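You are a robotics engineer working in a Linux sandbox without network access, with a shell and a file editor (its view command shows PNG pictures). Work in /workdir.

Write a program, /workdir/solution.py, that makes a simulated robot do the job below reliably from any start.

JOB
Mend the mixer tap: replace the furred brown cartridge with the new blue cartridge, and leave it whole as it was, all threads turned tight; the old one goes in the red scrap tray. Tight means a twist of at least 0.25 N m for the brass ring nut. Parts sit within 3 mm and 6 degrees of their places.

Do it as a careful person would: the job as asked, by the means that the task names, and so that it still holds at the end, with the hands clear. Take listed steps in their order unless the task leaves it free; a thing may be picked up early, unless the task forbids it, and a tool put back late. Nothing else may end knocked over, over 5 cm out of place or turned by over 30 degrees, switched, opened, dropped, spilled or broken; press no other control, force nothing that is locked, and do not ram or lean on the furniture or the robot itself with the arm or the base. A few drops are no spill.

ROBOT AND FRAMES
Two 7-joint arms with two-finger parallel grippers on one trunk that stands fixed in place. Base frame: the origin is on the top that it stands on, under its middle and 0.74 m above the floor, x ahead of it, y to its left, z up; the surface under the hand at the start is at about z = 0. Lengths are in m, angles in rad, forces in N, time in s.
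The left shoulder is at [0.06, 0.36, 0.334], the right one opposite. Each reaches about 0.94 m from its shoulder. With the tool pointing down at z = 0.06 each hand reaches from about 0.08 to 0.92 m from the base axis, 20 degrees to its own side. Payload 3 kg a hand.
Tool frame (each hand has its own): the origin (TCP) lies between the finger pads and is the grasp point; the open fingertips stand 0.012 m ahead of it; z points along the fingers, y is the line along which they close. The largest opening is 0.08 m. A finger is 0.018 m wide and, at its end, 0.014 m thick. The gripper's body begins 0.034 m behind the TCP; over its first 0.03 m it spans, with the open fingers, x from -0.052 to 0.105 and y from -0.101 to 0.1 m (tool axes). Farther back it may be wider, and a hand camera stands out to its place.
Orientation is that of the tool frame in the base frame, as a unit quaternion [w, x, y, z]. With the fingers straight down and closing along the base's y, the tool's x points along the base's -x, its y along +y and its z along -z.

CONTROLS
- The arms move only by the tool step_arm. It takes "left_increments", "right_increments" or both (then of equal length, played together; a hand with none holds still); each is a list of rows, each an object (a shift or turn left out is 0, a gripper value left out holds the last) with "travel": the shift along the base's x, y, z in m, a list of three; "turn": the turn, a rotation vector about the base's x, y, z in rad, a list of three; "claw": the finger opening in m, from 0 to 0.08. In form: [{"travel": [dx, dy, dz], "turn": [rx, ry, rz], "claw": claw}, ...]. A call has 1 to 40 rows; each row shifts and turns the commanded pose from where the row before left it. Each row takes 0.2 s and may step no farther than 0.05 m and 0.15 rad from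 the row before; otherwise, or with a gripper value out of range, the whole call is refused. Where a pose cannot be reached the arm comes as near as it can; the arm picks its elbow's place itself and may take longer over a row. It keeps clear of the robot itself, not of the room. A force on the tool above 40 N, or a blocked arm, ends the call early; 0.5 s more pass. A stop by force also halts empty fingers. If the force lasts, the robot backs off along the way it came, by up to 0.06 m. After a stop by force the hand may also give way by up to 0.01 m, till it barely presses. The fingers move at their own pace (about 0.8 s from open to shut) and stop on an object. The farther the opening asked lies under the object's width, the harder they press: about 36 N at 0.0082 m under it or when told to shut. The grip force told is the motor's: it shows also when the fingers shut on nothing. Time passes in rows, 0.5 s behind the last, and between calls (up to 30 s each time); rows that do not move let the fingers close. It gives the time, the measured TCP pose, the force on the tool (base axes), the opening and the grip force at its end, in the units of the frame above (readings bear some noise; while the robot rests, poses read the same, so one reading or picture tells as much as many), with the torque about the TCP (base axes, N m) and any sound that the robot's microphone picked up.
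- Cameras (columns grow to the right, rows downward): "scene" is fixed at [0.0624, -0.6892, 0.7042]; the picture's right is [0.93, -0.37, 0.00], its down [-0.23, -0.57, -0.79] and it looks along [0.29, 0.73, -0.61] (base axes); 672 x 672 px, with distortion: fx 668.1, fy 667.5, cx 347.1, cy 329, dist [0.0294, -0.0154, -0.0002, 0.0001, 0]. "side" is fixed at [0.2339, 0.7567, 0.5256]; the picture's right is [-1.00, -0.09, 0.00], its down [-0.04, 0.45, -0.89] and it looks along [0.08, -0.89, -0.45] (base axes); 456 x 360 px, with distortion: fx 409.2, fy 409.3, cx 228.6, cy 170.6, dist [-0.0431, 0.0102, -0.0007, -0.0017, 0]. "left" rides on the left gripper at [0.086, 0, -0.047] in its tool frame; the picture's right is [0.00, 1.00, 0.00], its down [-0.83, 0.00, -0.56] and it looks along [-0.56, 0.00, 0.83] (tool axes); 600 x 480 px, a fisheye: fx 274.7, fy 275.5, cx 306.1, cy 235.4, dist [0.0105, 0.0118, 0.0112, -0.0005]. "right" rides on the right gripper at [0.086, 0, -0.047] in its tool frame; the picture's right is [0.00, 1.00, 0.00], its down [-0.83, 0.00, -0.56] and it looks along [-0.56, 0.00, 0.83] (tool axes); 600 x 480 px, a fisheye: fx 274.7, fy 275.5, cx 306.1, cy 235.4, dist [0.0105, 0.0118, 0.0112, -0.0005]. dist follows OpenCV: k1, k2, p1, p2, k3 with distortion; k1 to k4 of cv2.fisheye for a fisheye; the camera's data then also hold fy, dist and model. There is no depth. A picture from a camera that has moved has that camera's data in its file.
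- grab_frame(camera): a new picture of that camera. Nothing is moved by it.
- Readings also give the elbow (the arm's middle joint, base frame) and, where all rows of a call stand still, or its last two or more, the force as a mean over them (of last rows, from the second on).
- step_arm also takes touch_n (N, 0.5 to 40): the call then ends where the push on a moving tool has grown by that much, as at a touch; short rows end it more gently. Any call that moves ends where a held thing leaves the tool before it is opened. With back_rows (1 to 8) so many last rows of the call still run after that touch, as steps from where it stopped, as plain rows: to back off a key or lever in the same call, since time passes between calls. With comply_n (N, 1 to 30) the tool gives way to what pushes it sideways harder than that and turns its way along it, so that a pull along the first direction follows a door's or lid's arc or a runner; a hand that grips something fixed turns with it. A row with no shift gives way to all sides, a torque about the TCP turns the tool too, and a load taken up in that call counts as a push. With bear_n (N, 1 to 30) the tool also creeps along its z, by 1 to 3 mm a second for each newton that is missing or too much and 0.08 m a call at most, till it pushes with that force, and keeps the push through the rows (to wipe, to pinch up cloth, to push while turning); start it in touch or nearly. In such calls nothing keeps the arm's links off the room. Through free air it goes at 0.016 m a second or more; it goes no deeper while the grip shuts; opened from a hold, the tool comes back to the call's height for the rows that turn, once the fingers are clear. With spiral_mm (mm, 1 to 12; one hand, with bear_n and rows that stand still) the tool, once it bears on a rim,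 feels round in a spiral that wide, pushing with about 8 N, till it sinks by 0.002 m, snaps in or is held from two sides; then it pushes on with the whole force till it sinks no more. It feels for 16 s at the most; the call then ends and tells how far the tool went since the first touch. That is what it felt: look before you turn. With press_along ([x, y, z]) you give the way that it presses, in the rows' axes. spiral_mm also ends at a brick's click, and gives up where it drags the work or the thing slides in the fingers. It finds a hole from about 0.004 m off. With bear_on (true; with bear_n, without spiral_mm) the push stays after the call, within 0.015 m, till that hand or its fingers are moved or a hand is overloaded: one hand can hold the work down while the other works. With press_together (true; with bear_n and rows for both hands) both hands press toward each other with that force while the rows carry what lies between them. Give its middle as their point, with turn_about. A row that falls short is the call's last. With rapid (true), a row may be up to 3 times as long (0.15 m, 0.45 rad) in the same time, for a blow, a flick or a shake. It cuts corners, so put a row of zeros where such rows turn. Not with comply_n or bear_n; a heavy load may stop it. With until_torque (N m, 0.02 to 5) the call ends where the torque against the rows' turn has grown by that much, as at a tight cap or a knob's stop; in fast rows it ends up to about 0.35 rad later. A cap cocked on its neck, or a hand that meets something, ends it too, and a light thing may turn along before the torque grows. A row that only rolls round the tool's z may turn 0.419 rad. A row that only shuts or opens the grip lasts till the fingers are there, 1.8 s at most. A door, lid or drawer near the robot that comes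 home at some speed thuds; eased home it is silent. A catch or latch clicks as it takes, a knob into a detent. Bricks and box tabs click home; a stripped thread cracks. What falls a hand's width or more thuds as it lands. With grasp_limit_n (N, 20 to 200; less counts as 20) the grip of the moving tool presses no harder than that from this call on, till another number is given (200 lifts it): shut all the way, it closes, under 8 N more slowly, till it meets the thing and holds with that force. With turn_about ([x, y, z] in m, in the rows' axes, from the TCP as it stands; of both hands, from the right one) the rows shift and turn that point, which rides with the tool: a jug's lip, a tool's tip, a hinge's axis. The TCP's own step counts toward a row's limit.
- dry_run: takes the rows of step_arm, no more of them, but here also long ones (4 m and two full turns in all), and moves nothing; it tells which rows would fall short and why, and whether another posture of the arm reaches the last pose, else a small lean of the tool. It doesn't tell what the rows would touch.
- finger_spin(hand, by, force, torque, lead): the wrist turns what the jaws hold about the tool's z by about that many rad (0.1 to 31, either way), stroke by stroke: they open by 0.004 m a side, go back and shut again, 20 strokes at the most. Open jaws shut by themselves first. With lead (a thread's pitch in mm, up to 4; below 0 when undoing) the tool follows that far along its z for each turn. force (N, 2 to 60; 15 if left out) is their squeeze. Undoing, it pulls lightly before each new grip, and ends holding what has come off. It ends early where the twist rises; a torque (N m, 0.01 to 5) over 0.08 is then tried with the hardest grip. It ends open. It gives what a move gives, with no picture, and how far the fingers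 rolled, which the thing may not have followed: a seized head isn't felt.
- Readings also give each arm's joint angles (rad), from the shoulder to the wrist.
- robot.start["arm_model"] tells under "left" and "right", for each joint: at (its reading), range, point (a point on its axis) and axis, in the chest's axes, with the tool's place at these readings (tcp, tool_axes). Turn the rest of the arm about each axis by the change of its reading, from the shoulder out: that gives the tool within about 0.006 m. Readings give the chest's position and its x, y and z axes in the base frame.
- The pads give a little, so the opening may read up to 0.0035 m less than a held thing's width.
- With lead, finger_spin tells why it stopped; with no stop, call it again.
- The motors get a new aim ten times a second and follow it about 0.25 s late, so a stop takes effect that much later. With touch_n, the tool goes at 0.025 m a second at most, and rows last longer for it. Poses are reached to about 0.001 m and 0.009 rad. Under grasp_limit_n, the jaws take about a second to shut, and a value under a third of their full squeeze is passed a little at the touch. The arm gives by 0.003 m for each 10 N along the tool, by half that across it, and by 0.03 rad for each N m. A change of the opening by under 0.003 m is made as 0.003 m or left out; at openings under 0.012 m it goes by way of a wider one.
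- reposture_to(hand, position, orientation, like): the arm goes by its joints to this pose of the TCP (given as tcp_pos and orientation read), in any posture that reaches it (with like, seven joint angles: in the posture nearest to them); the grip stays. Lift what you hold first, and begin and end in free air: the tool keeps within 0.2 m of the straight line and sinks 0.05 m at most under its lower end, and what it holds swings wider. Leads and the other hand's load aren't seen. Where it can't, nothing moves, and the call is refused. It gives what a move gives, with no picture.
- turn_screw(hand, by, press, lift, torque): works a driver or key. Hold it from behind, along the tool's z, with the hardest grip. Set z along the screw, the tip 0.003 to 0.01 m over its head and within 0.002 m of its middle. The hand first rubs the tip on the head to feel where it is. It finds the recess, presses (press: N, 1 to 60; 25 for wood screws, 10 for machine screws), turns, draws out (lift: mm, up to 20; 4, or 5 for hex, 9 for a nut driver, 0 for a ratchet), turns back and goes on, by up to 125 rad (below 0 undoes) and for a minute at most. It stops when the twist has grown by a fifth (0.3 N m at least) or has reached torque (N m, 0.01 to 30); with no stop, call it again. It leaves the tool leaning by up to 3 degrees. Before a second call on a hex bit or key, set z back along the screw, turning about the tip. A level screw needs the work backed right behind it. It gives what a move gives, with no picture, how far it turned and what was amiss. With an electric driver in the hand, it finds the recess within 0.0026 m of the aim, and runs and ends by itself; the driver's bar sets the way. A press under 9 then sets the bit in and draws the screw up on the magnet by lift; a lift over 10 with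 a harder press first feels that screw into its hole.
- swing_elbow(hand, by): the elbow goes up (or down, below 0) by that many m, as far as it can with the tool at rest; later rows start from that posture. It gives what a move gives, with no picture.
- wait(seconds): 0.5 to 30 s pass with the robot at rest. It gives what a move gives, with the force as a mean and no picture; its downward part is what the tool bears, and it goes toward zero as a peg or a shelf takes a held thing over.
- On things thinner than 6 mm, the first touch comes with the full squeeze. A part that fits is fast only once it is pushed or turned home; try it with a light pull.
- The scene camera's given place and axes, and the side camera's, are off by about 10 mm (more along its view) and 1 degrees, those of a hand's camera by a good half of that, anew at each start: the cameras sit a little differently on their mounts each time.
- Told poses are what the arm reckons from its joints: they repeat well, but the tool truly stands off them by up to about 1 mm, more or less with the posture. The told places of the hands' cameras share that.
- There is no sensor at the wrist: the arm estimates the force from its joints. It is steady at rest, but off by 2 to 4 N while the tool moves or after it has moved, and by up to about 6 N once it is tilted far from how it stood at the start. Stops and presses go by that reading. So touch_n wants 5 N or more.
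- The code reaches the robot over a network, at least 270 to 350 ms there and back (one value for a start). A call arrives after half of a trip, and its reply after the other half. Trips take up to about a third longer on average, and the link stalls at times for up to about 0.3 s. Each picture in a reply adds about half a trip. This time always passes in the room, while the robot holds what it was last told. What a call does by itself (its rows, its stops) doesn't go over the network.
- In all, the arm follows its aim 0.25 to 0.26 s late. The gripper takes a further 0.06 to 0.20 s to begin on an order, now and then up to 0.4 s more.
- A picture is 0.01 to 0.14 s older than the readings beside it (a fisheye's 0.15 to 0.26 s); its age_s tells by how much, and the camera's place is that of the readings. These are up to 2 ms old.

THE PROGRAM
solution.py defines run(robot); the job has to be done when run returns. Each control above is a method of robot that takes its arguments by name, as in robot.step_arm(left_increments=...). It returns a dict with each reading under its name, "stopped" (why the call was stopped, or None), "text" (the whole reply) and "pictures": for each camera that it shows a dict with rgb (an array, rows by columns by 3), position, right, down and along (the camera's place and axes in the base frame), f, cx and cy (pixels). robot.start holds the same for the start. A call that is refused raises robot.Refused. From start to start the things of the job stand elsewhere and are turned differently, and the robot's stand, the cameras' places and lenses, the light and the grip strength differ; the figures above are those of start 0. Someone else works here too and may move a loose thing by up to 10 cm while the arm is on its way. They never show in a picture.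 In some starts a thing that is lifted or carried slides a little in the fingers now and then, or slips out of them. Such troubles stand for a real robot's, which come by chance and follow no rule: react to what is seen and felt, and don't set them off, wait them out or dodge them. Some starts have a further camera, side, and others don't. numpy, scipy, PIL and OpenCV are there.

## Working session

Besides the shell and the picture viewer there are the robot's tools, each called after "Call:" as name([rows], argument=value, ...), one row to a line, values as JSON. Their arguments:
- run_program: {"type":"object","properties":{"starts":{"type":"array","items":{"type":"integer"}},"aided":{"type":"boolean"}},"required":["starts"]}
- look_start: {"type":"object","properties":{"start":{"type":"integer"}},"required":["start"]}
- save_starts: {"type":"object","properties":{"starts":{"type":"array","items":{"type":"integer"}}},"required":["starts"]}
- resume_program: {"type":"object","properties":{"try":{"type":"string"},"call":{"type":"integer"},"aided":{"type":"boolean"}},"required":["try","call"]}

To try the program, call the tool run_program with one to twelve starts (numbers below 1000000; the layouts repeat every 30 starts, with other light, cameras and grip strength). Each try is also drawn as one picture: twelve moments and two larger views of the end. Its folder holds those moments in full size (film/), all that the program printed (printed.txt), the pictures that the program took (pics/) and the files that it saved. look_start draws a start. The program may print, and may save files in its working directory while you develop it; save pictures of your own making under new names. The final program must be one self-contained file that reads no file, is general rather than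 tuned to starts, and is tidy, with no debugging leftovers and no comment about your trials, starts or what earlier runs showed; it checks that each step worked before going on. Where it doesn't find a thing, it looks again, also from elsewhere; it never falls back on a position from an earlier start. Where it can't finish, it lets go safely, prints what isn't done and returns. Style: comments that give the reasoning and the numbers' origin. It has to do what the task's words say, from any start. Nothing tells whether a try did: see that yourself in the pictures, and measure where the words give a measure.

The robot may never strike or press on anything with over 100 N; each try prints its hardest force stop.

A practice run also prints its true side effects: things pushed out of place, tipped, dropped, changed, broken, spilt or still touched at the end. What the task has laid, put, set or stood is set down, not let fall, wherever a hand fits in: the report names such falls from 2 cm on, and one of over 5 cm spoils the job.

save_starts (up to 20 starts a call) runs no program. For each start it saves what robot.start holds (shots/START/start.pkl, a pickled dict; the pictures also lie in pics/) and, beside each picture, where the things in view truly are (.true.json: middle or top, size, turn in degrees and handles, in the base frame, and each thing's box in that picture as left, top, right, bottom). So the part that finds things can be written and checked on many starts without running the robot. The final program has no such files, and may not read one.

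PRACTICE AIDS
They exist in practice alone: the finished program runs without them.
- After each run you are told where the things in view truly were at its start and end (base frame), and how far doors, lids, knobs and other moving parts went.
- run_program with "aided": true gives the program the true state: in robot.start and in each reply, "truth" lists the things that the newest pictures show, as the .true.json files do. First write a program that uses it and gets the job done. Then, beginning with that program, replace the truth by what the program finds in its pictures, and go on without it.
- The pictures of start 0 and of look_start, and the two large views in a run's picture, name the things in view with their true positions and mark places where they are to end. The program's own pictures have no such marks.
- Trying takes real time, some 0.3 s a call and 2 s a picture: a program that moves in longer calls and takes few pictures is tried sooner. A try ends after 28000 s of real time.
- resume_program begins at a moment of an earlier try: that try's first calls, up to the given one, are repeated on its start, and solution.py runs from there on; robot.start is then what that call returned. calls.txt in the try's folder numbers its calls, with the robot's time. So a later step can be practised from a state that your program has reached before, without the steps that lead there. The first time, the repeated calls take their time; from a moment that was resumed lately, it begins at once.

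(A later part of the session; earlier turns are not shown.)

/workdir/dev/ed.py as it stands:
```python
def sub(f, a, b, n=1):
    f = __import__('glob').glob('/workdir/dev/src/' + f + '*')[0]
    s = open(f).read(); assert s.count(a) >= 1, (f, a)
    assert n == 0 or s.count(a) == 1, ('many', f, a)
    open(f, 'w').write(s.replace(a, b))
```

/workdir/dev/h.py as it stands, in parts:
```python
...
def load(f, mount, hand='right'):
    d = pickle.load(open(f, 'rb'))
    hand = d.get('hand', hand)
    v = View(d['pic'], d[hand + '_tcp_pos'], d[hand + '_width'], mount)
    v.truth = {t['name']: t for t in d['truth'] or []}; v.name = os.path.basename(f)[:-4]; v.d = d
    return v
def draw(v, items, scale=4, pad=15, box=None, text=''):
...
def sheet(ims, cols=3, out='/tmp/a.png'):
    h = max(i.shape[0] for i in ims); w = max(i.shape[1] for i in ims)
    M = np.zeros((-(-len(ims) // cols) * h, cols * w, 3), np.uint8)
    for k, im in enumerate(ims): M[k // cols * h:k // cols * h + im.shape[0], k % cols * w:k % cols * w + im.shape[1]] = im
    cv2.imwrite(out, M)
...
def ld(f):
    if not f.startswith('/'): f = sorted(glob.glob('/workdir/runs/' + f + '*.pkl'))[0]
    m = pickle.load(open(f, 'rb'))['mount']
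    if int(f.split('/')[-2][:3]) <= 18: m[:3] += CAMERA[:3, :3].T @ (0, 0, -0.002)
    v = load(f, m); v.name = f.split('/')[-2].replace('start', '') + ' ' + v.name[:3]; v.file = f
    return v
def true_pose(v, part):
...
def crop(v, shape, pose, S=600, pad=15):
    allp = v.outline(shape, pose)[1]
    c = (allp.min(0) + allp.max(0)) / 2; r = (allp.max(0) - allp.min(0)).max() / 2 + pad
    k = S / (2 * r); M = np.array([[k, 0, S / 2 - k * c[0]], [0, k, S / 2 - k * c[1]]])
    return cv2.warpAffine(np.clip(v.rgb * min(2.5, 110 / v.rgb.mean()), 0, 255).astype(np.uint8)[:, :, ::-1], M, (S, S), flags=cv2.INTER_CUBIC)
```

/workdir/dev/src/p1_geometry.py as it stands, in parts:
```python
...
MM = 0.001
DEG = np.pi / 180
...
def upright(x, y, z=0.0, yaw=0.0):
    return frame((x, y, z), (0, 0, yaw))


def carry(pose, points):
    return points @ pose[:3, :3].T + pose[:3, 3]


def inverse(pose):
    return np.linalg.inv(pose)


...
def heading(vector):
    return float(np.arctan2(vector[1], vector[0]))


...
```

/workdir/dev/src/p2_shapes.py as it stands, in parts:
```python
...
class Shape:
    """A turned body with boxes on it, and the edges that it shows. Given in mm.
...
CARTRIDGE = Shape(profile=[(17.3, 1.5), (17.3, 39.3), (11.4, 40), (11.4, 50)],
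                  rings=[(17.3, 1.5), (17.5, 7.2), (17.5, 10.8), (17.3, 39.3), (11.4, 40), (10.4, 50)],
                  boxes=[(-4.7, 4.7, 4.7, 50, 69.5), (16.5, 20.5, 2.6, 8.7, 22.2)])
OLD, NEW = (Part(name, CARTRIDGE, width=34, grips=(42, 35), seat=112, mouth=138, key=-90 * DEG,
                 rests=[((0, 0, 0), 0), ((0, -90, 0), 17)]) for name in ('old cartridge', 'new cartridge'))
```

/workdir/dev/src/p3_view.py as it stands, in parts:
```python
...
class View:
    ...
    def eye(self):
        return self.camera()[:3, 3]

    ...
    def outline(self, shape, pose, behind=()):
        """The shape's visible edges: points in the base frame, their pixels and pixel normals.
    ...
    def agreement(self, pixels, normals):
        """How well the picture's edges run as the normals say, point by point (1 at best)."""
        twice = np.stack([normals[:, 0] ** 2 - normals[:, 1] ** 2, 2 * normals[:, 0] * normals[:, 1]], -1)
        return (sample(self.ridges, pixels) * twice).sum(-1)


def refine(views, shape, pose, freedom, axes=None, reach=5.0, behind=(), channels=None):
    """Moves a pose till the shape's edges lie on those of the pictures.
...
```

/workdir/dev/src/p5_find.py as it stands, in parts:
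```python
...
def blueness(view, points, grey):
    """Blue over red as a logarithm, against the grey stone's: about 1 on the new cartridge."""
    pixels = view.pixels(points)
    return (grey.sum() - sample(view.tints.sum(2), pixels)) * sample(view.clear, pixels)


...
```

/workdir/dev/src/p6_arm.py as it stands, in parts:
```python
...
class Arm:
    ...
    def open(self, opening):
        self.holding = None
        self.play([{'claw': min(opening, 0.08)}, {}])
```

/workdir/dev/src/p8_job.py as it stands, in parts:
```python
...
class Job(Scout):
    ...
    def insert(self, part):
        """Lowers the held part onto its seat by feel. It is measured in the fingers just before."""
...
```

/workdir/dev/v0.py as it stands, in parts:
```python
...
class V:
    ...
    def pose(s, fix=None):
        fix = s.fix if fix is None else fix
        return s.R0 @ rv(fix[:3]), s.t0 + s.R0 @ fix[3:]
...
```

```bash
cd /workdir/runs/023_start2; ls | head -30; grep -n '^#' log.txt | tail -60 | cut -c1-220; tail -30 printed.txt | cut -c1-250
```

```text
000_survey_.pkl
001_survey_.pkl
002_survey-measure_tap_.pkl
003_survey-measure_tap_.pkl
004_survey-measure_tap_.pkl
005_survey-measure_tap_.pkl
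006_survey-measure_tap_.pkl
007_survey-measure_tap_.pkl
008_search-look_over_newcartridge.pkl
009_examine-look_round_newcartridge.pkl
010_examine-look_round_newcartridge.pkl
011_examine-look_round_newcartridge.pkl
012_examine-look_round_newcartridge.pkl
013_pull_off-hover_over_tap_lever.pkl
014_park-set_down_lever.pkl
015_park-set_down_lever.pkl
016_pull_off-hover_over_tap_dome.pkl
017_park-set_down_dome.pkl
018_set_down-shake_off_dome.pkl
019_park-set_down_dome.pkl
020_unscrew-hover_over_tap_.pkl
021_search-look_over_ringnut.pkl
022_examine-look_round_ringnut.pkl
023_examine-look_round_ringnut.pkl
024_examine-look_round_ringnut.pkl
025_examine-look_round_ringnut.pkl
026_fetch-pick_up_ringnut.pkl
027_park-set_down_ringnut.pkl
028_park-set_down_ringnut.pkl
029_pull_off-hover_over_tap_oldcartridge.pkl
138:# DROP ring nut
139:# TROUBLE injected
145:# candidates ring nut [(np.float64(0.53), array([ 0.369, -0.061,  0.015])), (np.float64(0.34), array([0.323, 0.002, 0.059])), (np.float64(0.41), array([ 0.369, -0.061,  0.017]))]
158:# candidates ring nut [(np.float64(0.51), array([ 0.37 , -0.061,  0.013])), (np.float64(0.13), array([ 0.363, -0.054,  0.023])), (np.float64(0.32), array([ 0.37 , -0.061,  0.013]))]
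159:# examine ring nut 4 0.51 at [ 0.37  -0.061  0.013] tilt 0 ERR [ 0.2 -0.5 -0.5]  truetilt 0
160:# grasp 0.02 skew 0
164:# see ring nut 0.51 at [ 0.371 -0.06   0.013] tilt 0 ERR [ 0.6  0.6 -0.5]  truetilt 0
169:# placing 0.02 lean 0
173:# held ring nut 0.47 at [ 0.42  -0.298  0.049] tilt 0 ERR [0.6 0.8 0. ]  truetilt 0
180:# see ring nut 0.48 at [ 0.419 -0.3    0.014] tilt 0 ERR [-0.6  0.4  0. ]  truetilt 0
191:# placing 0.1 lean 1
195:# held old cartridge 0.4 at [ 0.406 -0.389  0.074] tilt 1 ERR [-0.4  0.2  0.8] dyaw 0.4 truetilt 1
202:# see old cartridge 0.42 at [ 0.406 -0.389  0.04 ] tilt 0 ERR [-0.3 -0.1  0. ] dyaw 0.4 truetilt 0
206:# see old cartridge 0.43 at [ 0.405 -0.389  0.039] tilt 0 ERR [-0.9  0.1 -0. ] dyaw -0.9 truetilt 0
210:# see new cartridge 0.44 at [0.346 0.325 0.039] tilt 0 ERR [-0.5  0.3 -0.4] dyaw -0.4 truetilt 0
211:# grasp 0.1 skew 0
215:# see new cartridge 0.5 at [0.347 0.327 0.039] tilt 0 ERR [ 0.8  1.9 -0.4] dyaw -1.0 truetilt 0
222:# DROP new cartridge
223:# TROUBLE injected
241:# examine new cartridge 4 0.37 at [0.331 0.129 0.147] tilt 0 ERR [ 2.9 -2.  -0.1] dyaw 178.0 truetilt 0
242:# grasp 5.1 skew 0
246:# see new cartridge 0.37 at [0.328 0.131 0.147] tilt 0 ERR [ 0.2  0.3 -0.1] dyaw 0.4 truetilt 0
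257:# held new cartridge 0.47 at [0.328 0.131 0.231] tilt 0 ERR [-0.5  1.3  0.6] dyaw -0.7 truetilt 1
260:# held new cartridge 0.48 at [0.328 0.13  0.179] tilt 0 ERR [ 0.3  1.1 -0.3] dyaw -0.9 truetilt 0
264:# foot new cartridge 0.00023996163466570575
272:# seat new cartridge 0.0015 0.35 at [0.328 0.13  0.149] tilt 0 ERR [-1.1  0.3  1.5] dyaw -0.5 truetilt 0
276:# see ring nut 0.47 at [ 0.419 -0.3    0.014] tilt 0 ERR [-1.5 -0.1  0. ]  truetilt 0
277:# grasp 0.14 skew 0
281:# see ring nut 0.47 at [ 0.419 -0.3    0.014] tilt 0 ERR [-1.2  0.2  0. ]  truetilt 0
285:# TROUBLE the fingers met something at the ring nut
291:# candidates ring nut [(np.float64(0.45), array([ 0.418, -0.301,  0.015])), (np.float64(0.27), array([ 0.357, -0.361,  0.027])), (np.float64(0.38), array([ 0.421, -0.3  ,  0.017]))]
304:# candidates ring nut [(np.float64(0.5), array([ 0.42 , -0.3  ,  0.013])), (np.float64(0.13), array([ 0.421, -0.311,  0.022])), (np.float64(0.35), array([ 0.42 , -0.3  ,  0.013]))]
305:# examine ring nut 4 0.5 at [ 0.42  -0.3    0.013] tilt 1 ERR [-0.4 -0.1 -0.5]  truetilt 0
306:# grasp 0.17 skew 1
310:# see ring nut 0.47 at [ 0.42  -0.299  0.013] tilt 1 ERR [-0.1  0.6 -0.5]  truetilt 0
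317:# TROUBLE the fingers met something at the ring nut
323:# candidates ring nut [(np.float64(0.46), array([ 0.418, -0.3  ,  0.015])), (np.float64(0.28), array([ 0.359, -0.361,  0.028])), (np.float64(0.4), array([ 0.421, -0.299,  0.018]))]
336:# candidates ring nut [(np.float64(0.5), array([ 0.42 , -0.3  ,  0.013])), (np.float64(0.14), array([ 0.431, -0.299,  0.023])), (np.float64(0.36), array([ 0.42 , -0.3  ,  0.013]))]
337:# examine ring nut 4 0.5 at [ 0.42  -0.3    0.013] tilt 1 ERR [-0.2  0.3 -0.6]  truetilt 0
338:# grasp 0.17 skew 1
342:# see ring nut 0.47 at [ 0.42  -0.299  0.013] tilt 1 ERR [-0.2  0.6 -0.6]  truetilt 0
346:# TROUBLE the fingers met something at the ring nut
352:# candidates ring nut [(np.float64(0.47), array([ 0.418, -0.3  ,  0.015])), (np.float64(0.28), array([ 0.359, -0.361,  0.027])), (np.float64(0.41), array([ 0.421, -0.299,  0.018]))]
365:# candidates ring nut [(np.float64(0.49), array([ 0.42 , -0.3  ,  0.014])), (np.float64(0.13), array([ 0.418, -0.288,  0.023])), (np.float64(0.35), array([ 0.42 , -0.3  ,  0.013]))]
366:# examine ring nut 4 0.49 at [ 0.42  -0.3    0.014] tilt 1 ERR [-0.4  0.4 -0.2]  truetilt 0
367:# grasp 0.17 skew 1
371:# see ring nut 0.48 at [ 0.42  -0.3    0.014] tilt 1 ERR [-0.3  0.4 -0.2]  truetilt 0
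377:# TROUBLE the fingers met something at the ring nut
383:# candidates ring nut [(np.float64(0.47), array([ 0.419, -0.299,  0.014])), (np.float64(0.28), array([ 0.359, -0.361,  0.028])), (np.float64(0.4), array([ 0.421, -0.299,  0.017]))]
396:# candidates ring nut [(np.float64(0.49), array([ 0.42 , -0.3  ,  0.014])), (np.float64(0.13), array([ 0.431, -0.299,  0.023])), (np.float64(0.34), array([ 0.42 , -0.3  ,  0.013]))]
397:# examine ring nut 4 0.49 at [ 0.42  -0.3    0.014] tilt 1 ERR [-0.   0.3 -0.3]  truetilt 0
398:# grasp 0.17 skew 1
402:# see ring nut 0.48 at [ 0.42  -0.299  0.014] tilt 1 ERR [-0.4  0.6 -0.3]  truetilt 0
409:# TROUBLE the fingers met something at the ring nut
415:# candidates ring nut [(np.float64(0.48), array([ 0.419, -0.3  ,  0.015])), (np.float64(0.27), array([ 0.359, -0.361,  0.028])), (np.float64(0.41), array([ 0.421, -0.299,  0.016]))]
428:# candidates ring nut [(np.float64(0.49), array([ 0.42 , -0.3  ,  0.013])), (np.float64(0.12), array([ 0.408, -0.301,  0.023])), (np.float64(0.35), array([ 0.42 , -0.3  ,  0.013]))]
429:# examine ring nut 4 0.49 at [ 0.42  -0.3    0.013] tilt 0 ERR [-0.3  0.3 -0.6]  truetilt 0
430:# grasp 0.16 skew 0
434:# see ring nut 0.48 at [ 0.42  -0.299  0.013] tilt 0 ERR [-0.2  0.6 -0.6]  truetilt 0
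438:# TROUBLE the fingers met something at the ring nut
DROP ring nut [ 0.37 -0.06  0.25] -> ([0.37, -0.061, 0.014], 0)
ring nut: injected
DROP new cartridge [0.33 0.13 0.24] -> ([0.328, 0.131, 0.147], 0)
new cartridge: injected
ring nut: the fingers met something at the ring nut
ring nut: the fingers met something at the ring nut
ring nut: the fingers met something at the ring nut
ring nut: the fingers met something at the ring nut
ring nut: the fingers met something at the ring nut
ring nut: the fingers met something at the ring nut
GAVE UP the ring nut could not be brought to its place ['run', 'mend', 'bring2', 'bring'] [ 0.4205 -0.2991  0.037 ]
```

```bash
cd /workdir/runs/023_start2; sed -n 1,12p log.txt | cut -c1-220; echo ...; sed -n 120,208p log.txt | cut -c1-200; python - <<'E'
import pickle,glob
for f in sorted(glob.glob('*.pkl'))[:36]:
    d=pickle.load(open(f,'rb')); t={x['name']:x for x in d['truth'] or []}
    print(f[:40], d['clock'], t.get('red scrap tray',{}).get('centre'), t.get('red scrap tray',{}).get('yaw'))
E
```

```text
[0.0] r p=[ 0.4808 -0.0634  0.4331] yaw=180.0 lean=[0.  0.1] F=[0. 0. 0.] Tz=0.00 w=0.0799 g=0 j7=0.60 
[0.0] l p=[0.4194 0.3865 0.3701] yaw=-179.7 lean=[-0.3 -0. ] F=[0. 0. 0.] Tz=0.00 w=0.0799 g=0 j7=-0.06 
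[3.7] l p=[0.2397 0.8796 0.4204] yaw=-153.8 lean=[-0.  0.] F=[-1.2 -0.6 -0.3] Tz=0.25 w=0.0799 g=0 j7=-0.75 
[5.1] r p=[ 0.4808 -0.0634  0.433 ] yaw=180.0 lean=[0.  0.1] F=[0.1 0.  0.2] Tz=-0.01 w=0.0799 g=0 j7=0.60 
[7.6] r p=[ 0.3594 -0.2703  0.4   ] yaw=180.0 lean=[ 0.1 -0. ] F=[-0.1  2.1  0.3] Tz=-0.08 w=0.0799 g=0 j7=0.36 
@ 000_survey_
[9.9] r p=[ 0.3597 -0.2701  0.4   ] yaw=180.0 lean=[0.  0.1] F=[0.1 2.  0.1] Tz=-0.09 w=0.0799 g=0 j7=0.36 
[12.7] r p=[0.2999 0.0504 0.3997] yaw=180.0 lean=[-0.1  0.1] F=[-0.4 -1.9 -0.1] Tz=0.03 w=0.0799 g=0 j7=0.94 
@ 001_survey_
[15.2] r p=[0.2999 0.0501 0.3998] yaw=180.0 lean=[0.  0.1] F=[-0.1 -1.8  0. ] Tz=0.02 w=0.0799 g=0 j7=0.94 
[17.3] r p=[0.3576 0.0924 0.2496] yaw=166.8 lean=[-0.  -0.2] F=[-0.5 -0.8  1.1] Tz=0.03 w=0.0799 g=0 j7=1.26 
@ 002_survey-measure_tap_
...
[222.1] r p=[0.33   0.1292 0.156 ] yaw=178.1 lean=[-0.1  0. ] F=[ 0.3 -0.9  0.2] Tz=0.08 w=0.0617 g=0 j7=1.20 
[223.1] r p=[0.3288 0.1296 0.1551] yaw=178.1 lean=[-0.1  0. ] F=[ 0.8 -0.3  0.3] Tz=-0.01 w=0.0617 g=0 j7=1.20 
[224.2] r p=[0.3287 0.1292 0.1556] yaw=178.1 lean=[-0.1  0. ] F=[ 0.  -0.3  1. ] Tz=0.00 w=0.0617 g=0 j7=1.20 
[225.9] r p=[0.3297 0.1293 0.1556] yaw=178.4 lean=[-0.2 -0.2] F=[0.5 1.1 0.4] Tz=-0.22 w=0.0497 g=35 j7=1.20 
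[227.7] r p=[0.3297 0.1292 0.1556] yaw=178.4 lean=[-0.2 -0.2] F=[ 0.9  2.3 -2.4] Tz=-0.21 w=0.0497 g=35 j7=1.20 
[230.8] r p=[0.3298 0.1293 0.1566] yaw=34.6 lean=[-0. -0.] F=[ 0.5  1.7 -0.6] Tz=-0.03 w=0.0497 g=35 j7=-2.30 
[233.1] r p=[0.3298 0.1293 0.1564] yaw=34.6 lean=[-0. -0.] F=[ 0.1 -0.6 -0.1] Tz=-0.06 w=0.0616 g=0 j7=-2.29 
[236.1] r p=[0.3289 0.1299 0.1563] yaw=178.1 lean=[-0.  -0.1] F=[-0.1  0.2  1. ] Tz=-0.04 w=0.0616 g=0 j7=1.21 
[237.2] r p=[0.3293 0.1296 0.1564] yaw=178.4 lean=[-0.1 -0.1] F=[ 0.6 -1.   0.7] Tz=-0.05 w=0.0616 g=0 j7=1.20 
[239.7] r p=[0.3296 0.1292 0.1553] yaw=178.4 lean=[-0.1 -0.1] F=[0.4 0.  0.8] Tz=-0.08 w=0.0497 g=34 j7=1.20 
[241.5] r p=[0.3296 0.1292 0.1553] yaw=178.5 lean=[-0.1 -0.1] F=[ 0.8  0.3 -2.1] Tz=-0.08 w=0.0497 g=35 j7=1.20 
[244.7] r p=[0.3295 0.1294 0.1588] yaw=33.6 lean=[-0.2 -0.2] F=[ 0.2 -1.1 -0.4] Tz=-0.04 w=0.0497 g=35 j7=-2.30 
[247.8] r p=[0.3295 0.1299 0.1662] yaw=34.3 lean=[-0.2 -0.2] F=[ 0.2 -0.4 -0.6] Tz=-0.08 w=0.0497 g=35 j7=-2.32 
[249.5] r p=[0.3294 0.1295 0.1799] yaw=34.3 lean=[-0.2 -0.2] F=[ 0.6 -1.2 -2.3] Tz=-0.11 w=0.0497 g=34 j7=-2.34 
# placing 0.0 lean 0
[251.5] r p=[0.3291 0.1292 0.2493] yaw=34.3 lean=[-0.2 -0.2] F=[ 0.4 -0.5 -1.7] Tz=-0.12 w=0.0497 g=35 j7=-2.46 
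[254.8] r p=[ 0.3702 -0.061   0.2501] yaw=-60.7 lean=[-0.1 -0.2] F=[-1.   0.6 -1.2] Tz=-0.10 w=0.0497 g=35 j7=-1.64 
[257.3] r p=[ 0.3704 -0.0613  0.2497] yaw=-61.0 lean=[0.1 0.1] F=[-0.7  1.1  0.9] Tz=-0.12 w=0.0797 g=0 j7=-1.64 heard: thud
# DROP ring nut
# TROUBLE injected
[259.1] r p=[ 0.3704 -0.0613  0.2497] yaw=-61.0 lean=[0.1 0.1] F=[-0.7  1.1  0.9] Tz=-0.12 w=0.0797 g=0 j7=-1.64 
[262.0] r p=[ 0.3708 -0.0616  0.2895] yaw=-61.0 lean=[ 0.1 -0.1] F=[-0.9 -0.4 -1.9] Tz=-0.07 w=0.0797 g=0 j7=-1.66 
[263.5] r p=[ 0.3708 -0.0616  0.2893] yaw=-61.0 lean=[0.1 0.1] F=[-0.9 -0.7 -1.8] Tz=-0.07 w=0.0797 g=0 j7=-1.66 
[267.6] r p=[ 0.3705 -0.0613  0.2506] yaw=179.9 lean=[-0.1 -0.1] F=[ 0.2 -0.1  1.6] Tz=0.01 w=0.0797 g=0 j7=0.15 
@ 021_search-look_over_ringnut
# candidates ring nut [(np.float64(0.53), array([ 0.369, -0.061,  0.015])), (np.float64(0.34), array([0.323, 0.002, 0.059])), (np.float64(0.41), array([ 0.369, -0.061,  0.017]))]
[275.3] r p=[ 0.3704 -0.0613  0.2506] yaw=-180.0 lean=[-0.1 -0.1] F=[ 0.3 -0.2  1.7] Tz=0.01 w=0.0797 g=0 j7=0.15 
[277.8] r p=[ 0.3833 -0.0341  0.0954] yaw=154.0 lean=[0.1 0.2] F=[-0.5  0.1  2.1] Tz=-0.01 w=0.0797 g=0 j7=0.45 
@ 022_examine-look_round_ringnut
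[280.5] r p=[ 0.3829 -0.0345  0.2502] yaw=154.1 lean=[0.1 0.2] F=[-0.4 -0.7 -0.8] Tz=-0.23 w=0.0797 g=0 j7=0.59 
[284.0] r p=[ 0.341  -0.0884  0.115 ] yaw=-135.7 lean=[ 0.  -0.1] F=[-1.8 -0.8  0.7] Tz=-0.04 w=0.0797 g=0 j7=-0.58 
@ 023_examine-look_round_ringnut
[286.7] r p=[ 0.3405 -0.0881  0.2501] yaw=-136.0 lean=[ 0.3 -0.1] F=[-0.2  0.  -1.4] Tz=0.02 w=0.0797 g=0 j7=-0.54 
[290.9] r p=[ 0.3971 -0.0892  0.1147] yaw=-45.9 lean=[-0.1  0. ] F=[-0.7 -1.7  1.1] Tz=0.03 w=0.0797 g=0 j7=-1.44 
@ 024_examine-look_round_ringnut
[293.6] r p=[ 0.3954 -0.089   0.2499] yaw=-45.9 lean=[0.2 0.1] F=[-0.2 -1.2 -1.4] Tz=-0.08 w=0.0797 g=0 j7=-1.96 
[297.1] r p=[ 0.3411 -0.0483  0.1248] yaw=24.2 lean=[-0.3 -0.1] F=[-0.7 -1.3  1.7] Tz=0.07 w=0.0797 g=0 j7=-2.63 
@ 025_examine-look_round_ringnut
# candidates ring nut [(np.float64(0.51), array([ 0.37 , -0.061,  0.013])), (np.float64(0.13), array([ 0.363, -0.054,  0.023])), (np.float64(0.32), array([ 0.37 , -0.061,  0.013]))]
# examine ring nut 4 0.51 at [ 0.37  -0.061  0.013] tilt 0 ERR [ 0.2 -0.5 -0.5]  truetilt 0
# grasp 0.02 skew 0
[302.0] r p=[ 0.3409 -0.048   0.2497] yaw=24.2 lean=[ 0.  -0.1] F=[-0.9  0.7 -1. ] Tz=-0.04 w=0.0797 g=0 j7=-3.00 
[309.1] r p=[ 0.3695 -0.0613  0.0722] yaw=179.9 lean=[-0.1  0. ] F=[ 0.  -0.8  2.2] Tz=-0.01 w=0.0716 g=0 j7=-0.08 
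@ 026_fetch-pick_up_ringnut
# see ring nut 0.51 at [ 0.371 -0.06   0.013] tilt 0 ERR [ 0.6  0.6 -0.5]  truetilt 0
[310.7] r p=[ 0.3707 -0.0605  0.0567] yaw=-180.0 lean=[-0.1 -0.1] F=[ 0.1 -0.2  2.3] Tz=-0.06 w=0.0716 g=0 j7=-0.10 
[311.8] r p=[ 0.3706 -0.0605  0.057 ] yaw=180.0 lean=[ 0.  -0.1] F=[0.1 0.1 2.3] Tz=-0.06 w=0.0716 g=0 j7=-0.10 
[314.5] r p=[ 0.3709 -0.0595  0.0228] yaw=-180.0 lean=[-0.1 -0.1] F=[-1.8 -0.1  2.5] Tz=0.06 w=0.0716 g=0 j7=-0.15 
[320.8] r p=[ 0.3709 -0.0593  0.023 ] yaw=-179.8 lean=[ 0.  -0.1] F=[-1.1 -0.8  4.9] Tz=0.03 w=0.0526 g=35 j7=-0.16 
# placing 0.02 lean 0
[324.1] r p=[ 0.3702 -0.0598  0.2499] yaw=-179.9 lean=[0.1 0.1] F=[-0.1 -0.4 -2.8] Tz=0.03 w=0.0526 g=35 j7=0.11 
[328.7] r p=[ 0.4197 -0.3001  0.0581] yaw=-179.9 lean=[0.2 0. ] F=[ 0.4 -0.9 -0.5] Tz=-0.14 w=0.0524 g=36 j7=-0.57 
@ 027_park-set_down_ringnut
# held ring nut 0.47 at [ 0.42  -0.298  0.049] tilt 0 ERR [0.6 0.8 0. ]  truetilt 0
[330.5] r p=[ 0.4204 -0.3016  0.0478] yaw=-180.0 lean=[-0.1 -0. ] F=[-0.3  0.1  0.1] Tz=0.05 w=0.0524 g=35 j7=-0.63 
[333.3] r p=[ 0.4204 -0.3012  0.023 ] yaw=-180.0 lean=[-0.2 -0.1] F=[-0.6 -1.   1.8] Tz=-0.07 w=0.0524 g=35 j7=-0.75 stopped in row 9 (right hand): the force on the tool changed by as much as was aske
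[334.6] r p=[ 0.4203 -0.3011  0.023 ] yaw=-179.9 lean=[-0.2 -0. ] F=[-0.5 -0.5  0.3] Tz=-0.13 w=0.0524 g=35 j7=-0.75 stopped in row 2 (right hand): the force on the tool changed by as much as was aske
[336.1] r p=[ 0.4198 -0.3018  0.0229] yaw=-179.9 lean=[-0.2 -0. ] F=[-0.1 -0.5  0.3] Tz=-0.19 w=0.0724 g=0 j7=-0.76 
[337.4] r p=[ 0.4198 -0.3018  0.0725] yaw=-180.0 lean=[-0.2  0. ] F=[ 0.7 -0.1 -0.3] Tz=-0.10 w=0.0724 g=0 j7=-0.49 
@ 028_park-set_down_ringnut
# see ring nut 0.48 at [ 0.419 -0.3    0.014] tilt 0 ERR [-0.6  0.4  0. ]  truetilt 0
[340.4] r p=[ 0.4189 -0.3014  0.2499] yaw=-180.0 lean=[-0.5 -0.1] F=[-0.5 -0.9  0.3] Tz=-0.05 w=0.0724 g=0 j7=-0.36 
[348.3] r p=[0.3212 0.1142 0.2004] yaw=57.6 lean=[ 18.5 -11.9] F=[-0.8 -0.5  1.3] Tz=0.02 w=0.0563 g=0 j7=-2.69 
@ 029_pull_off-hover_over_tap_oldcartridge
[350.1] r p=[0.3227 0.1182 0.1863] yaw=57.5 lean=[ 18.6 -11.9] F=[-1.2 -0.4  0.1] Tz=0.02 w=0.0563 g=0 j7=-2.58 
[352.8] r p=[0.3295 0.1289 0.1536] yaw=57.5 lean=[ 18.6 -11.9] F=[ 0.  -1.3  1.3] Tz=0.05 w=0.0563 g=0 j7=-2.40 
[354.6] r p=[0.3297 0.1287 0.1538] yaw=57.5 lean=[ 18.6 -11.9] F=[ 0.  -1.3  1.2] Tz=0.05 w=0.0338 g=35 j7=-2.40 
[357.1] r p=[0.3298 0.1287 0.1848] yaw=57.5 lean=[ 18.6 -11.9] F=[-1.  -0.9 -1.3] Tz=-0.11 w=0.0338 g=34 j7=-2.56 
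[359.0] r p=[0.33   0.1287 0.2496] yaw=57.5 lean=[ 18.7 -11.7] F=[-0.6  0.2 -2.2] Tz=-0.11 w=0.0338 g=35 j7=-2.96 
[366.6] r p=[ 0.3727 -0.1579  0.3191] yaw=-179.8 lean=[-0.2  0.1] F=[-0.5  0.3  0.4] Tz=-0.08 w=0.0338 g=35 j7=-0.06 
@ 030_scrap-see_tray_oldcartridge
# placing 0.1 lean 1
[368.9] r p=[ 0.3727 -0.1579  0.3189] yaw=179.8 lean=[-0.2  0.1] F=[-1.2 -0.5 -0.4] Tz=-0.16 w=0.0338 g=35 j7=-0.05 
[373.2] r p=[ 0.4065 -0.3874  0.0801] yaw=-165.1 lean=[-5.8 22. ] F=[-1.  -0.1  0.7] Tz=0.00 w=0.0338 g=35 j7=0.13 
@ 031_scrap-set_down_oldcartridge
# held old cartridge 0.4 at [ 0.406 -0.389  0.074] tilt 1 ERR [-0.4  0.2  0.8] dyaw 0.4 truetilt 1
[375.2] r p=[ 0.4063 -0.3878  0.0692] yaw=-165.6 lean=[-5.6 22.2] F=[-1.1  0.3  1.2] Tz=0.06 w=0.0338 g=35 j7=0.17 
[377.8] r p=[ 0.4064 -0.3876  0.0462] yaw=-165.7 lean=[-5.6 22.1] F=[-0.5 -0.4  3.2] Tz=-0.06 w=0.0338 g=35 j7=0.23 stopped in row 8 (right hand): the force on the tool changed by as much as was asked
[379.1] r p=[ 0.4064 -0.3875  0.0462] yaw=-165.7 lean=[-5.6 22.2] F=[-1.7 -0.1  3.3] Tz=-0.05 w=0.0338 g=35 j7=0.23 stopped in row 2 (right hand): the force on the tool changed by as much as was asked
[380.6] r p=[ 0.4064 -0.3875  0.0461] yaw=-165.7 lean=[-5.6 22.2] F=[-1.3 -0.2  1.2] Tz=-0.06 w=0.0558 g=0 j7=0.23 
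[382.0] r p=[ 0.4255 -0.3827  0.0923] yaw=-165.6 lean=[-5.6 22.1] F=[-1.6 -0.1 -0.4] Tz=-0.07 w=0.0558 g=0 j7=0.11 
@ 032_scrap-set_down_oldcartridge
# see old cartridge 0.42 at [ 0.406 -0.389  0.04 ] tilt 0 ERR [-0.3 -0.1  0. ] dyaw 0.4 truetilt 0
[384.9] r p=[ 0.4256 -0.3827  0.2493] yaw=-165.8 lean=[-5.6 22.3] F=[-0.3  0.5  0. ] Tz=-0.11 w=0.0558 g=0 j7=-0.49 
[386.9] r p=[ 0.405  -0.3878  0.32  ] yaw=179.7 lean=[ 0.3 -0.1] F=[ 0.6 -0.4 -0.8] Tz=-0.15 w=0.0797 g=0 j7=-0.53 
@ 033_check_scrap-see_tray_oldcartridge
# see old cartridge 0.43 at [ 0.405 -0.389  0.039] tilt 0 ERR [-0.9  0.1 -0. ] dyaw -0.9 truetilt 0
[389.0] r p=[ 0.4051 -0.3878  0.32  ] yaw=179.7 lean=[ 0.2 -0. ] F=[ 0.5 -0.7 -0.5] Tz=-0.15 w=0.0797 g=0 j7=-0.53 
[393.7] r p=[0.3448 0.3244 0.2489] yaw=-179.9 lean=[-0.2  0.2] F=[ 0.2 -1.1 -0.1] Tz=-0.14 w=0.0797 g=0 j7=0.77 
000_survey_.pkl 7.6 [0.373, -0.157, 0.013] -74.0
001_survey_.pkl 12.7 None None
002_survey-measure_tap_.pkl 17.3 [0.373, -0.157, 0.013] -74.0
003_survey-measure_tap_.pkl 22.1 [0.373, -0.157, 0.013] -74.0
004_survey-measure_tap_.pkl 26.2 [0.373, -0.157, 0.013] -74.0
005_survey-measure_tap_.pkl 30.8 [0.373, -0.157, 0.013] -74.0
006_survey-measure_tap_.pkl 35.4 [0.373, -0.157, 0.013] -74.0
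007_survey-measure_tap_.pkl 39.5 [0.373, -0.157, 0.013] -74.0
008_search-look_over_newcartridge.pkl 55.1 None None
009_examine-look_round_newcartridge.pkl 72.4 None None
010_examine-look_round_newcartridge.pkl 78.2 None None
011_examine-look_round_newcartridge.pkl 84.7 None None
012_examine-look_round_newcartridge.pkl 90.9 None None
013_pull_off-hover_over_tap_lever.pkl 102.3 [0.373, -0.157, 0.013] -74.0
014_park-set_down_lever.pkl 117.6 [0.373, -0.157, 0.013] -74.0
015_park-set_down_lever.pkl 126.6 [0.373, -0.157, 0.013] -74.0
016_pull_off-hover_over_tap_dome.pkl 132.4 [0.373, -0.157, 0.013] -74.0
017_park-set_down_dome.pkl 149.8 [0.373, -0.157, 0.013] -74.0
018_set_down-shake_off_dome.pkl 158.2 [0.373, -0.157, 0.013] -74.0
019_park-set_down_dome.pkl 160.1 [0.373, -0.157, 0.013] -74.0
020_unscrew-hover_over_tap_.pkl 165.9 [0.373, -0.157, 0.013] -74.0
021_search-look_over_ringnut.pkl 267.6 [0.373, -0.157, 0.013] -74.0
022_examine-look_round_ringnut.pkl 277.8 [0.373, -0.157, 0.013] -74.0
023_examine-look_round_ringnut.pkl 284.0 [0.373, -0.157, 0.013] -74.0
024_examine-look_round_ringnut.pkl 290.9 [0.373, -0.157, 0.013] -74.0
025_examine-look_round_ringnut.pkl 297.1 [0.373, -0.157, 0.013] -74.0
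026_fetch-pick_up_ringnut.pkl 309.1 [0.373, -0.157, 0.013] -74.0
027_park-set_down_ringnut.pkl 328.7 [0.405, -0.389, 0.048] -90.0
028_park-set_down_ringnut.pkl 337.4 [0.405, -0.39, 0.013] -90.0
029_pull_off-hover_over_tap_oldcartridge 348.3 None None
030_scrap-see_tray_oldcartridge.pkl 366.6 [0.405, -0.39, 0.013] -90.0
031_scrap-set_down_oldcartridge.pkl 373.2 [0.405, -0.39, 0.013] -90.0
032_scrap-set_down_oldcartridge.pkl 382.0 [0.406, -0.39, 0.013] -90.0
033_check_scrap-see_tray_oldcartridge.pk 386.9 [0.406, -0.39, 0.013] -90.0
034_fetch-look_over_newcartridge.pkl 393.7 None None
035_fetch-pick_up_newcartridge.pkl 398.9 None None
```

```bash
cd /workdir/runs; ls -d 02[123]*; grep -h -A0 '^# lug' 02[123]*/log.txt | cut -c1-160; cat > /tmp/lug1.py <<'E'
import sys; sys.path.insert(0,'/workdir/dev')
from h import *
ims=[]
for r in sys.argv[1:]:
    for f in sorted(glob.glob('/workdir/runs/'+r+'/0[01]*newcartridge.pkl'))[:5]:
        v=ld(f); p=true_pose(v,NEW)
        if p is None: continue
        im=crop(v,NEW.shape,p,S=260,pad=8)
        e=carry(inverse(p),v.eye())
        cv2.putText(im,'%s az%.0f el%.0f'%(v.name,heading(e)/DEG,np.arctan2(e[2]-0.015,np.hypot(e[0],e[1]))/DEG),(3,14),0,0.45,(0,255,255),1)
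        ims.append(im)
    while len(ims)%5: ims.append(np.zeros((260,260,3),np.uint8))
sheet(ims,5)
E
python /tmp/lug1.py 023_start0 023_start2 023_start4 023_start5
```

```text
021_start0
021_start16
021_start3
021_start5
022_start0
022_start1
022_start32
022_start4
022_start46
022_start7
023_start0
023_start1
023_start2
023_start4
023_start5
023_start6
023_start7
023_start9
# lug 0.29 at [0.247 0.225 0.04 ] tilt 0 ERR [ 0.4 -0.   0.1] dyaw -4.0 truetilt 0
--
# lug 0.35 at [0.346 0.325 0.039] tilt 0 ERR [-0.3  0.3 -0.5] dyaw -1.4 truetilt 0
--
# lug 0.34 at [0.347 0.225 0.039] tilt 0 ERR [ 0.8 -0.  -0.4] dyaw -0.1 truetilt 0
--
# lug 0.26 at [0.246 0.276 0.04 ] tilt 1 ERR [-0.3  1.2  0.4] dyaw -2.1 truetilt 0
--
# lug [0.14, 0.19, 0.21, None] at [0.25  0.225 0.04 ] tilt 0 ERR [4.  0.1 0.4] dyaw 177.2 truetilt 0
--
# lug [0.32, 0.19, 0.14, 0.19] at [0.347 0.225 0.039] tilt 0 ERR [ 1.1 -0.3 -0.7] dyaw -2.2 truetilt 0
--
# lug [0.3, 0.13, 0.16, 0.29] at [0.346 0.325 0.04 ] tilt 0 ERR [-0.6  0.2  0.1] dyaw -2.7 truetilt 0
--
# lug [0.35, 0.18, 0.14, 0.15] at [0.347 0.225 0.039] tilt 0 ERR [ 0.5 -0.3 -0.8] dyaw -0.7 truetilt 0
--
# lug [0.34, 0.15, 0.22, 0.31] at [0.347 0.325 0.039] tilt 1 ERR [ 0.6 -0.4 -0.6] dyaw -1.3 truetilt 0
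--
# lug [0.28, 0.09, 0.15, 0.14] at [0.347 0.225 0.039] tilt 1 ERR [ 0.9 -0.4 -0.2] dyaw -2.8 truetilt 0
--
# lug [0.13, 0.21, 0.17, None] at [0.248 0.224 0.039] tilt 0 ERR [ 1.9 -1.3 -0.7] dyaw 80.3 truetilt 0
--
# lug [0.34, 0.15, 0.15, 0.16] at [0.347 0.225 0.039] tilt 0 ERR [ 1.1 -0.3 -1. ] dyaw -0.2 truetilt 0
--
# lug [0.42, 0.16, 0.12, 0.34] at [0.346 0.325 0.039] tilt 0 ERR [-0.1 -0.  -0.4] dyaw -3.1 truetilt 0
--
# lug [0.29, 0.11, 0.15, 0.15] at [0.347 0.225 0.039] tilt 0 ERR [ 0.6 -0.2 -0.6] dyaw -0.7 truetilt 0
--
# lug [None, 0.16, 0.19, None] at [0.245 0.276 0.04 ] tilt 1 ERR [-0.8  1.2  0.3] dyaw -1.8 truetilt 0
--
# lug [0.41, 0.13, 0.12, 0.21] at [0.246 0.126 0.04 ] tilt 0 ERR [-0.1  0.7  0.1] dyaw -0.9 truetilt 0
--
# lug [0.33, 0.13, 0.17, 0.14] at [0.347 0.224 0.039] tilt 0 ERR [ 0.8 -0.6 -0.9] dyaw -2.3 truetilt 0
--
# lug [0.33, 0.1, 0.13, 0.22] at [0.347 0.225 0.039] tilt 0 ERR [ 1.   0.5 -0.5] dyaw -1.6 truetilt 0
```

View /tmp/a.png

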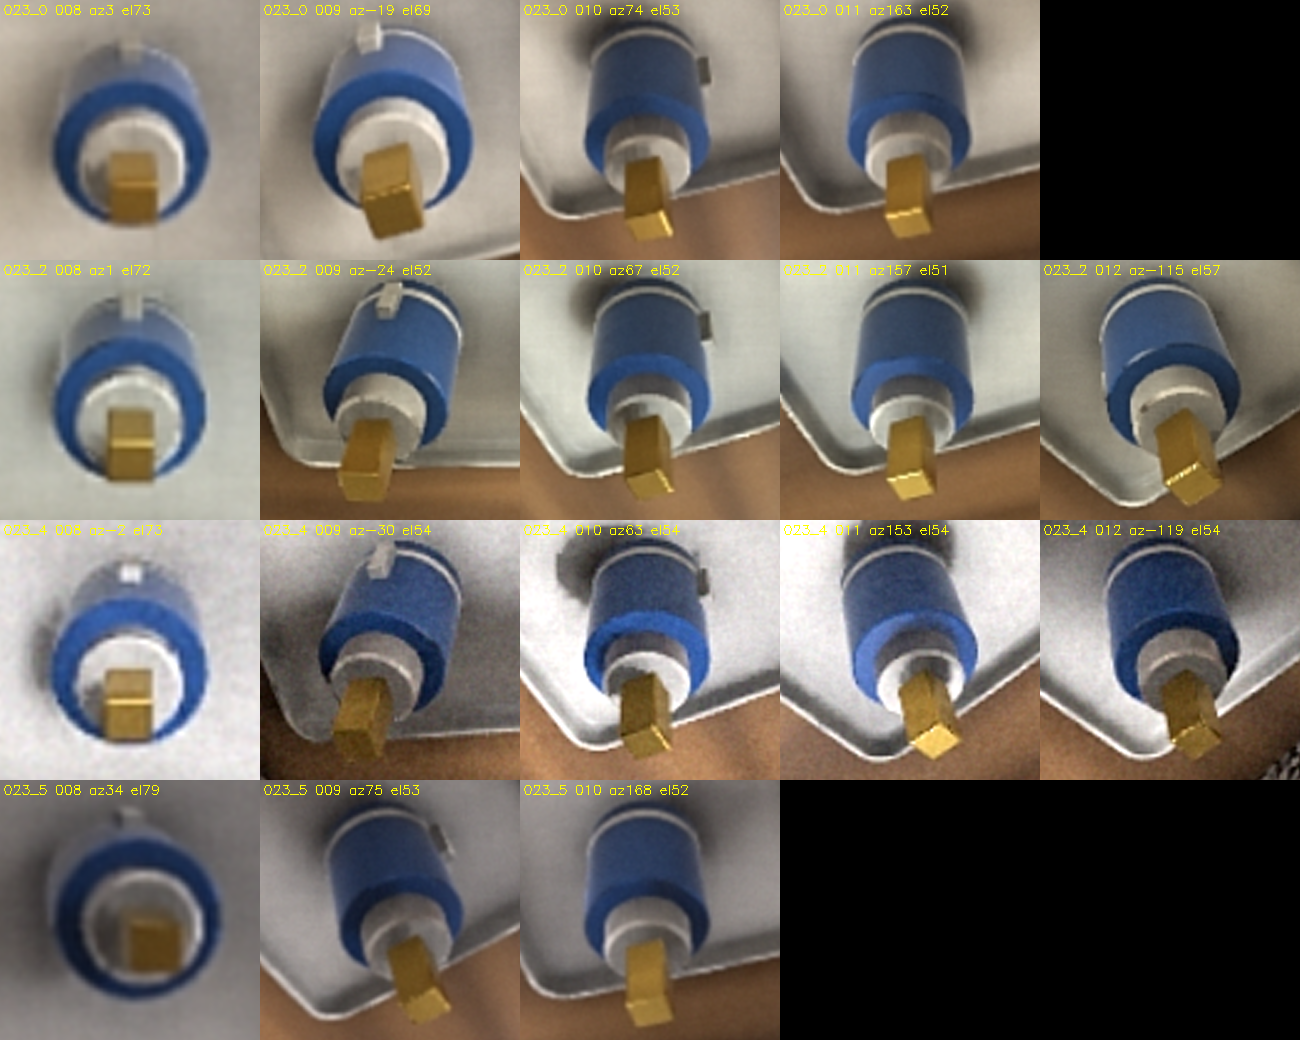

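```bash
cat > /tmp/lug2.py <<'E'
import sys; sys.path.insert(0,'/workdir/dev')
from h import *
LUG = Shape(lines=[[(x,y,10),(x,y,21)] for x,y in ((20.5,-2.6),(20.5,2.6))]+[[(17.5,y,22.2),(20.5,y,22.2)] for y in (-2.6,2.6)]+[[(20.5,-2.6,22.2),(20.5,2.6,22.2)],[(17.4,-2.6,22.2),(17.4,2.6,22.2)]],step=1)
ims=[]
for r in sys.argv[1:]:
    vs=[ld(f) for f in sorted(glob.glob('/workdir/runs/'+r+'/0[01]*look_round_newcartridge.pkl'))[:4]]
    p=true_pose(vs[0],NEW)
    p,a=refine(vs,NEW.shape,p,(3*MM,3*MM,2*MM,.03,.03,.05),reach=3)
    for v in vs:
        ims.append(draw(v,[(NEW.shape,p)],scale=330,pad=6))
    while len(ims)%4: ims.append(np.zeros((330,330,3),np.uint8))
sheet(ims,4)
E
python /tmp/lug2.py 023_start0 023_start2 023_start4
```

```text
(no output)
```

View /tmp/a.png

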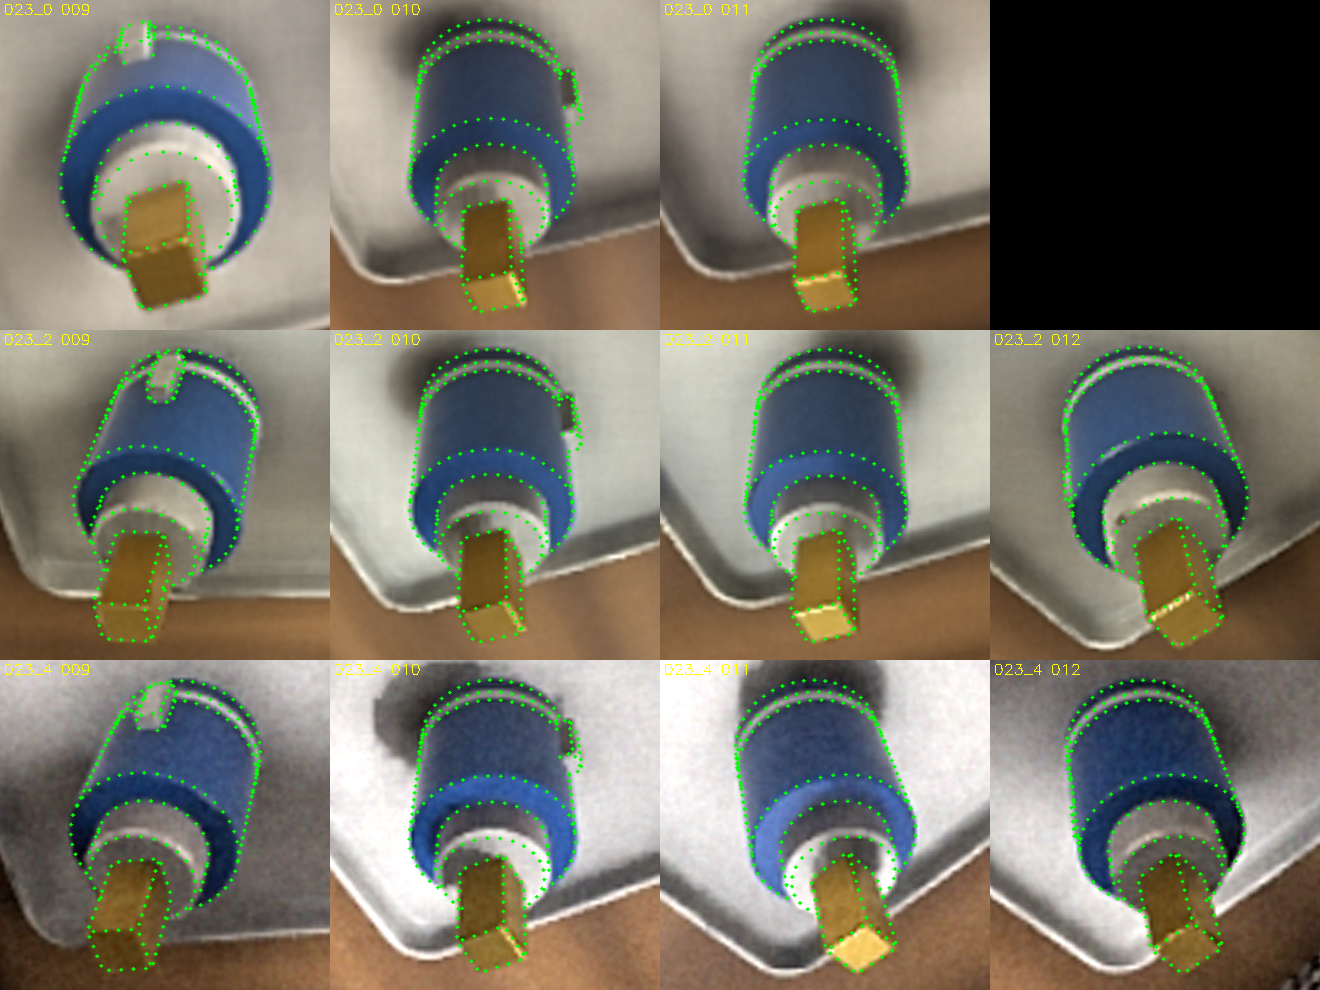

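```bash
cat > /tmp/lug3.py <<'E'
import sys; sys.path.insert(0,'/workdir/dev')
from h import *
LUG = Shape(boxes=[(17.5, 20.5, 2.6, 13, 22.2)],step=1)
def colour(view,pose):
    top=np.array([(18,0,22),(19,0,22),(20,0,22),(20.5,0,21)])*MM
    def blue(yaw): return blueness(view,carry(pose@upright(0,0,0,yaw),top),np.zeros(2)).mean()
    return max(min(blue(y-.33),blue(y+.33))-blue(y) for y in np.arange(-8,9,2)*DEG)
def edge(view,pose):
    best=-1;n=0
    for y in np.arange(-6,7,2)*DEG:
        q=pose@upright(0,0,0,y)
        pts,px,nm=view.outline(LUG,q,[(Shape(profile=CARTRIDGE.profile/MM),q)])
        if len(pts)>10: best=max(best,view.agreement(px,nm).mean())
    return best
for r in sorted(glob.glob('/workdir/runs/02[123]_*')):
    r=os.path.basename(r)
    vs=[ld(f) for f in sorted(glob.glob('/workdir/runs/'+r+'/0[01][0-289]*look_round_newcartridge.pkl'))[:4]]
    p=true_pose(vs[0],NEW)
    p,a=refine(vs,NEW.shape,p,(3*MM,3*MM,2*MM,.03,.03,.05),reach=3)
    out=[]
    for k in range(4):
        q=p@upright(0,0,0,k*np.pi/2)
        az=[heading(carry(inverse(q),v.eye()))/DEG for v in vs]
        out.append(' '.join('%d:%.2f/%.2f'%(a,colour(v,q) if abs(a)<55 else np.nan,edge(v,q)) for v,a in zip(vs,az) if abs(a)<100))
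    print(r,' | '.join(out).replace('nan','-'))
E
python /tmp/lug3.py
```

```text
021_start0 75:-/0.27 | -14:-0.08/-0.04 75:-/0.16 | -14:-0.06/-0.06 74:-/0.23 | -15:-0.11/-0.09
021_start16 -21:0.27/0.38 69:-/0.25 | -20:-0.05/-0.00 69:-/0.12 | -20:-0.11/-0.03 | 68:-/0.15
021_start3 -28:0.22/0.37 63:-/0.25 | -26:-0.16/0.04 63:-/0.12 | -26:-0.15/0.03 61:-/0.13 | 61:-/0.15 -28:-0.26/0.05
021_start5 77:-/0.23 | -12:-0.08/-0.05 76:-/0.07 | -13:-0.06/-0.06 | 
022_start0 -14:0.04/0.37 75:-/0.25 | -14:-0.07/-0.04 74:-/0.12 | -15:-0.08/-0.07 | 75:-/0.18
022_start1 -24:0.21/0.39 66:-/0.23 | -23:-0.15/-0.02 66:-/0.17 | -23:-0.14/-0.01 65:-/0.13 | 65:-/0.18 -24:-0.29/0.02
022_start32 -20:0.24/0.37 69:-/0.20 | -20:-0.15/-0.00 68:-/0.16 | -21:-0.11/-0.02 65:-/0.15 | 69:-/0.21 -24:-0.19/0.04
022_start4 -28:0.25/0.36 63:-/0.27 | -26:-0.19/0.02 62:-/0.08 | -27:-0.17/0.07 61:-/0.14 | 61:-/0.12 -28:-0.27/0.01
022_start46 -20:0.30/0.45 70:-/0.23 | -19:-0.15/-0.04 69:-/0.10 | -20:-0.10/-0.05 65:-/0.20 | 69:-/0.20 -24:-0.14/0.02
022_start7 -21:0.24/0.40 68:-/0.23 | -21:-0.15/0.02 67:-/0.21 | -22:-0.16/-0.03 66:-/0.15 | 68:-/0.22 -23:-0.22/0.02
023_start0 -15:0.04/0.37 75:-/0.28 | -14:-0.05/-0.03 74:-/0.18 | -15:-0.06/-0.05 | 74:-/0.17
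023_start1 -25:0.25/0.39 66:-/0.23 | -23:-0.11/-0.02 65:-/0.08 | -24:-0.15/0.01 63:-/0.14 | 64:-/0.16 -26:-0.24/0.05
023_start2 -20:0.35/0.39 70:-/0.30 | -19:-0.11/-0.01 69:-/0.16 | -20:-0.12/-0.04 67:-/0.25 | 69:-/0.18 -22:-0.14/-0.01
023_start4 -29:0.20/0.37 63:-/0.26 | -26:-0.23/0.01 63:-/0.07 | -26:-0.13/0.02 61:-/0.18 | 60:-/0.12 -28:-0.32/0.04
023_start5 77:-/0.23 | -12:-0.09/-0.03 78:-/0.08 | -11:-0.02/-0.08 | 
023_start6 -20:0.37/0.43 69:-/0.26 | -20:-0.11/-0.04 68:-/0.20 | -21:-0.07/-0.02 67:-/0.13 | 69:-/0.13 -22:-0.21/0.01
023_start7 -22:0.27/0.41 68:-/0.19 | -21:-0.17/0.01 68:-/0.25 | -21:-0.13/-0.04 65:-/0.15 | 67:-/0.18 -24:-0.22/0.01
023_start9 -23:0.24/0.41 65:-/0.26 | -24:-0.17/0.03 65:-/0.07 | -24:-0.10/-0.01 65:-/0.11 | 66:-/0.18 -24:-0.19/-0.01
```

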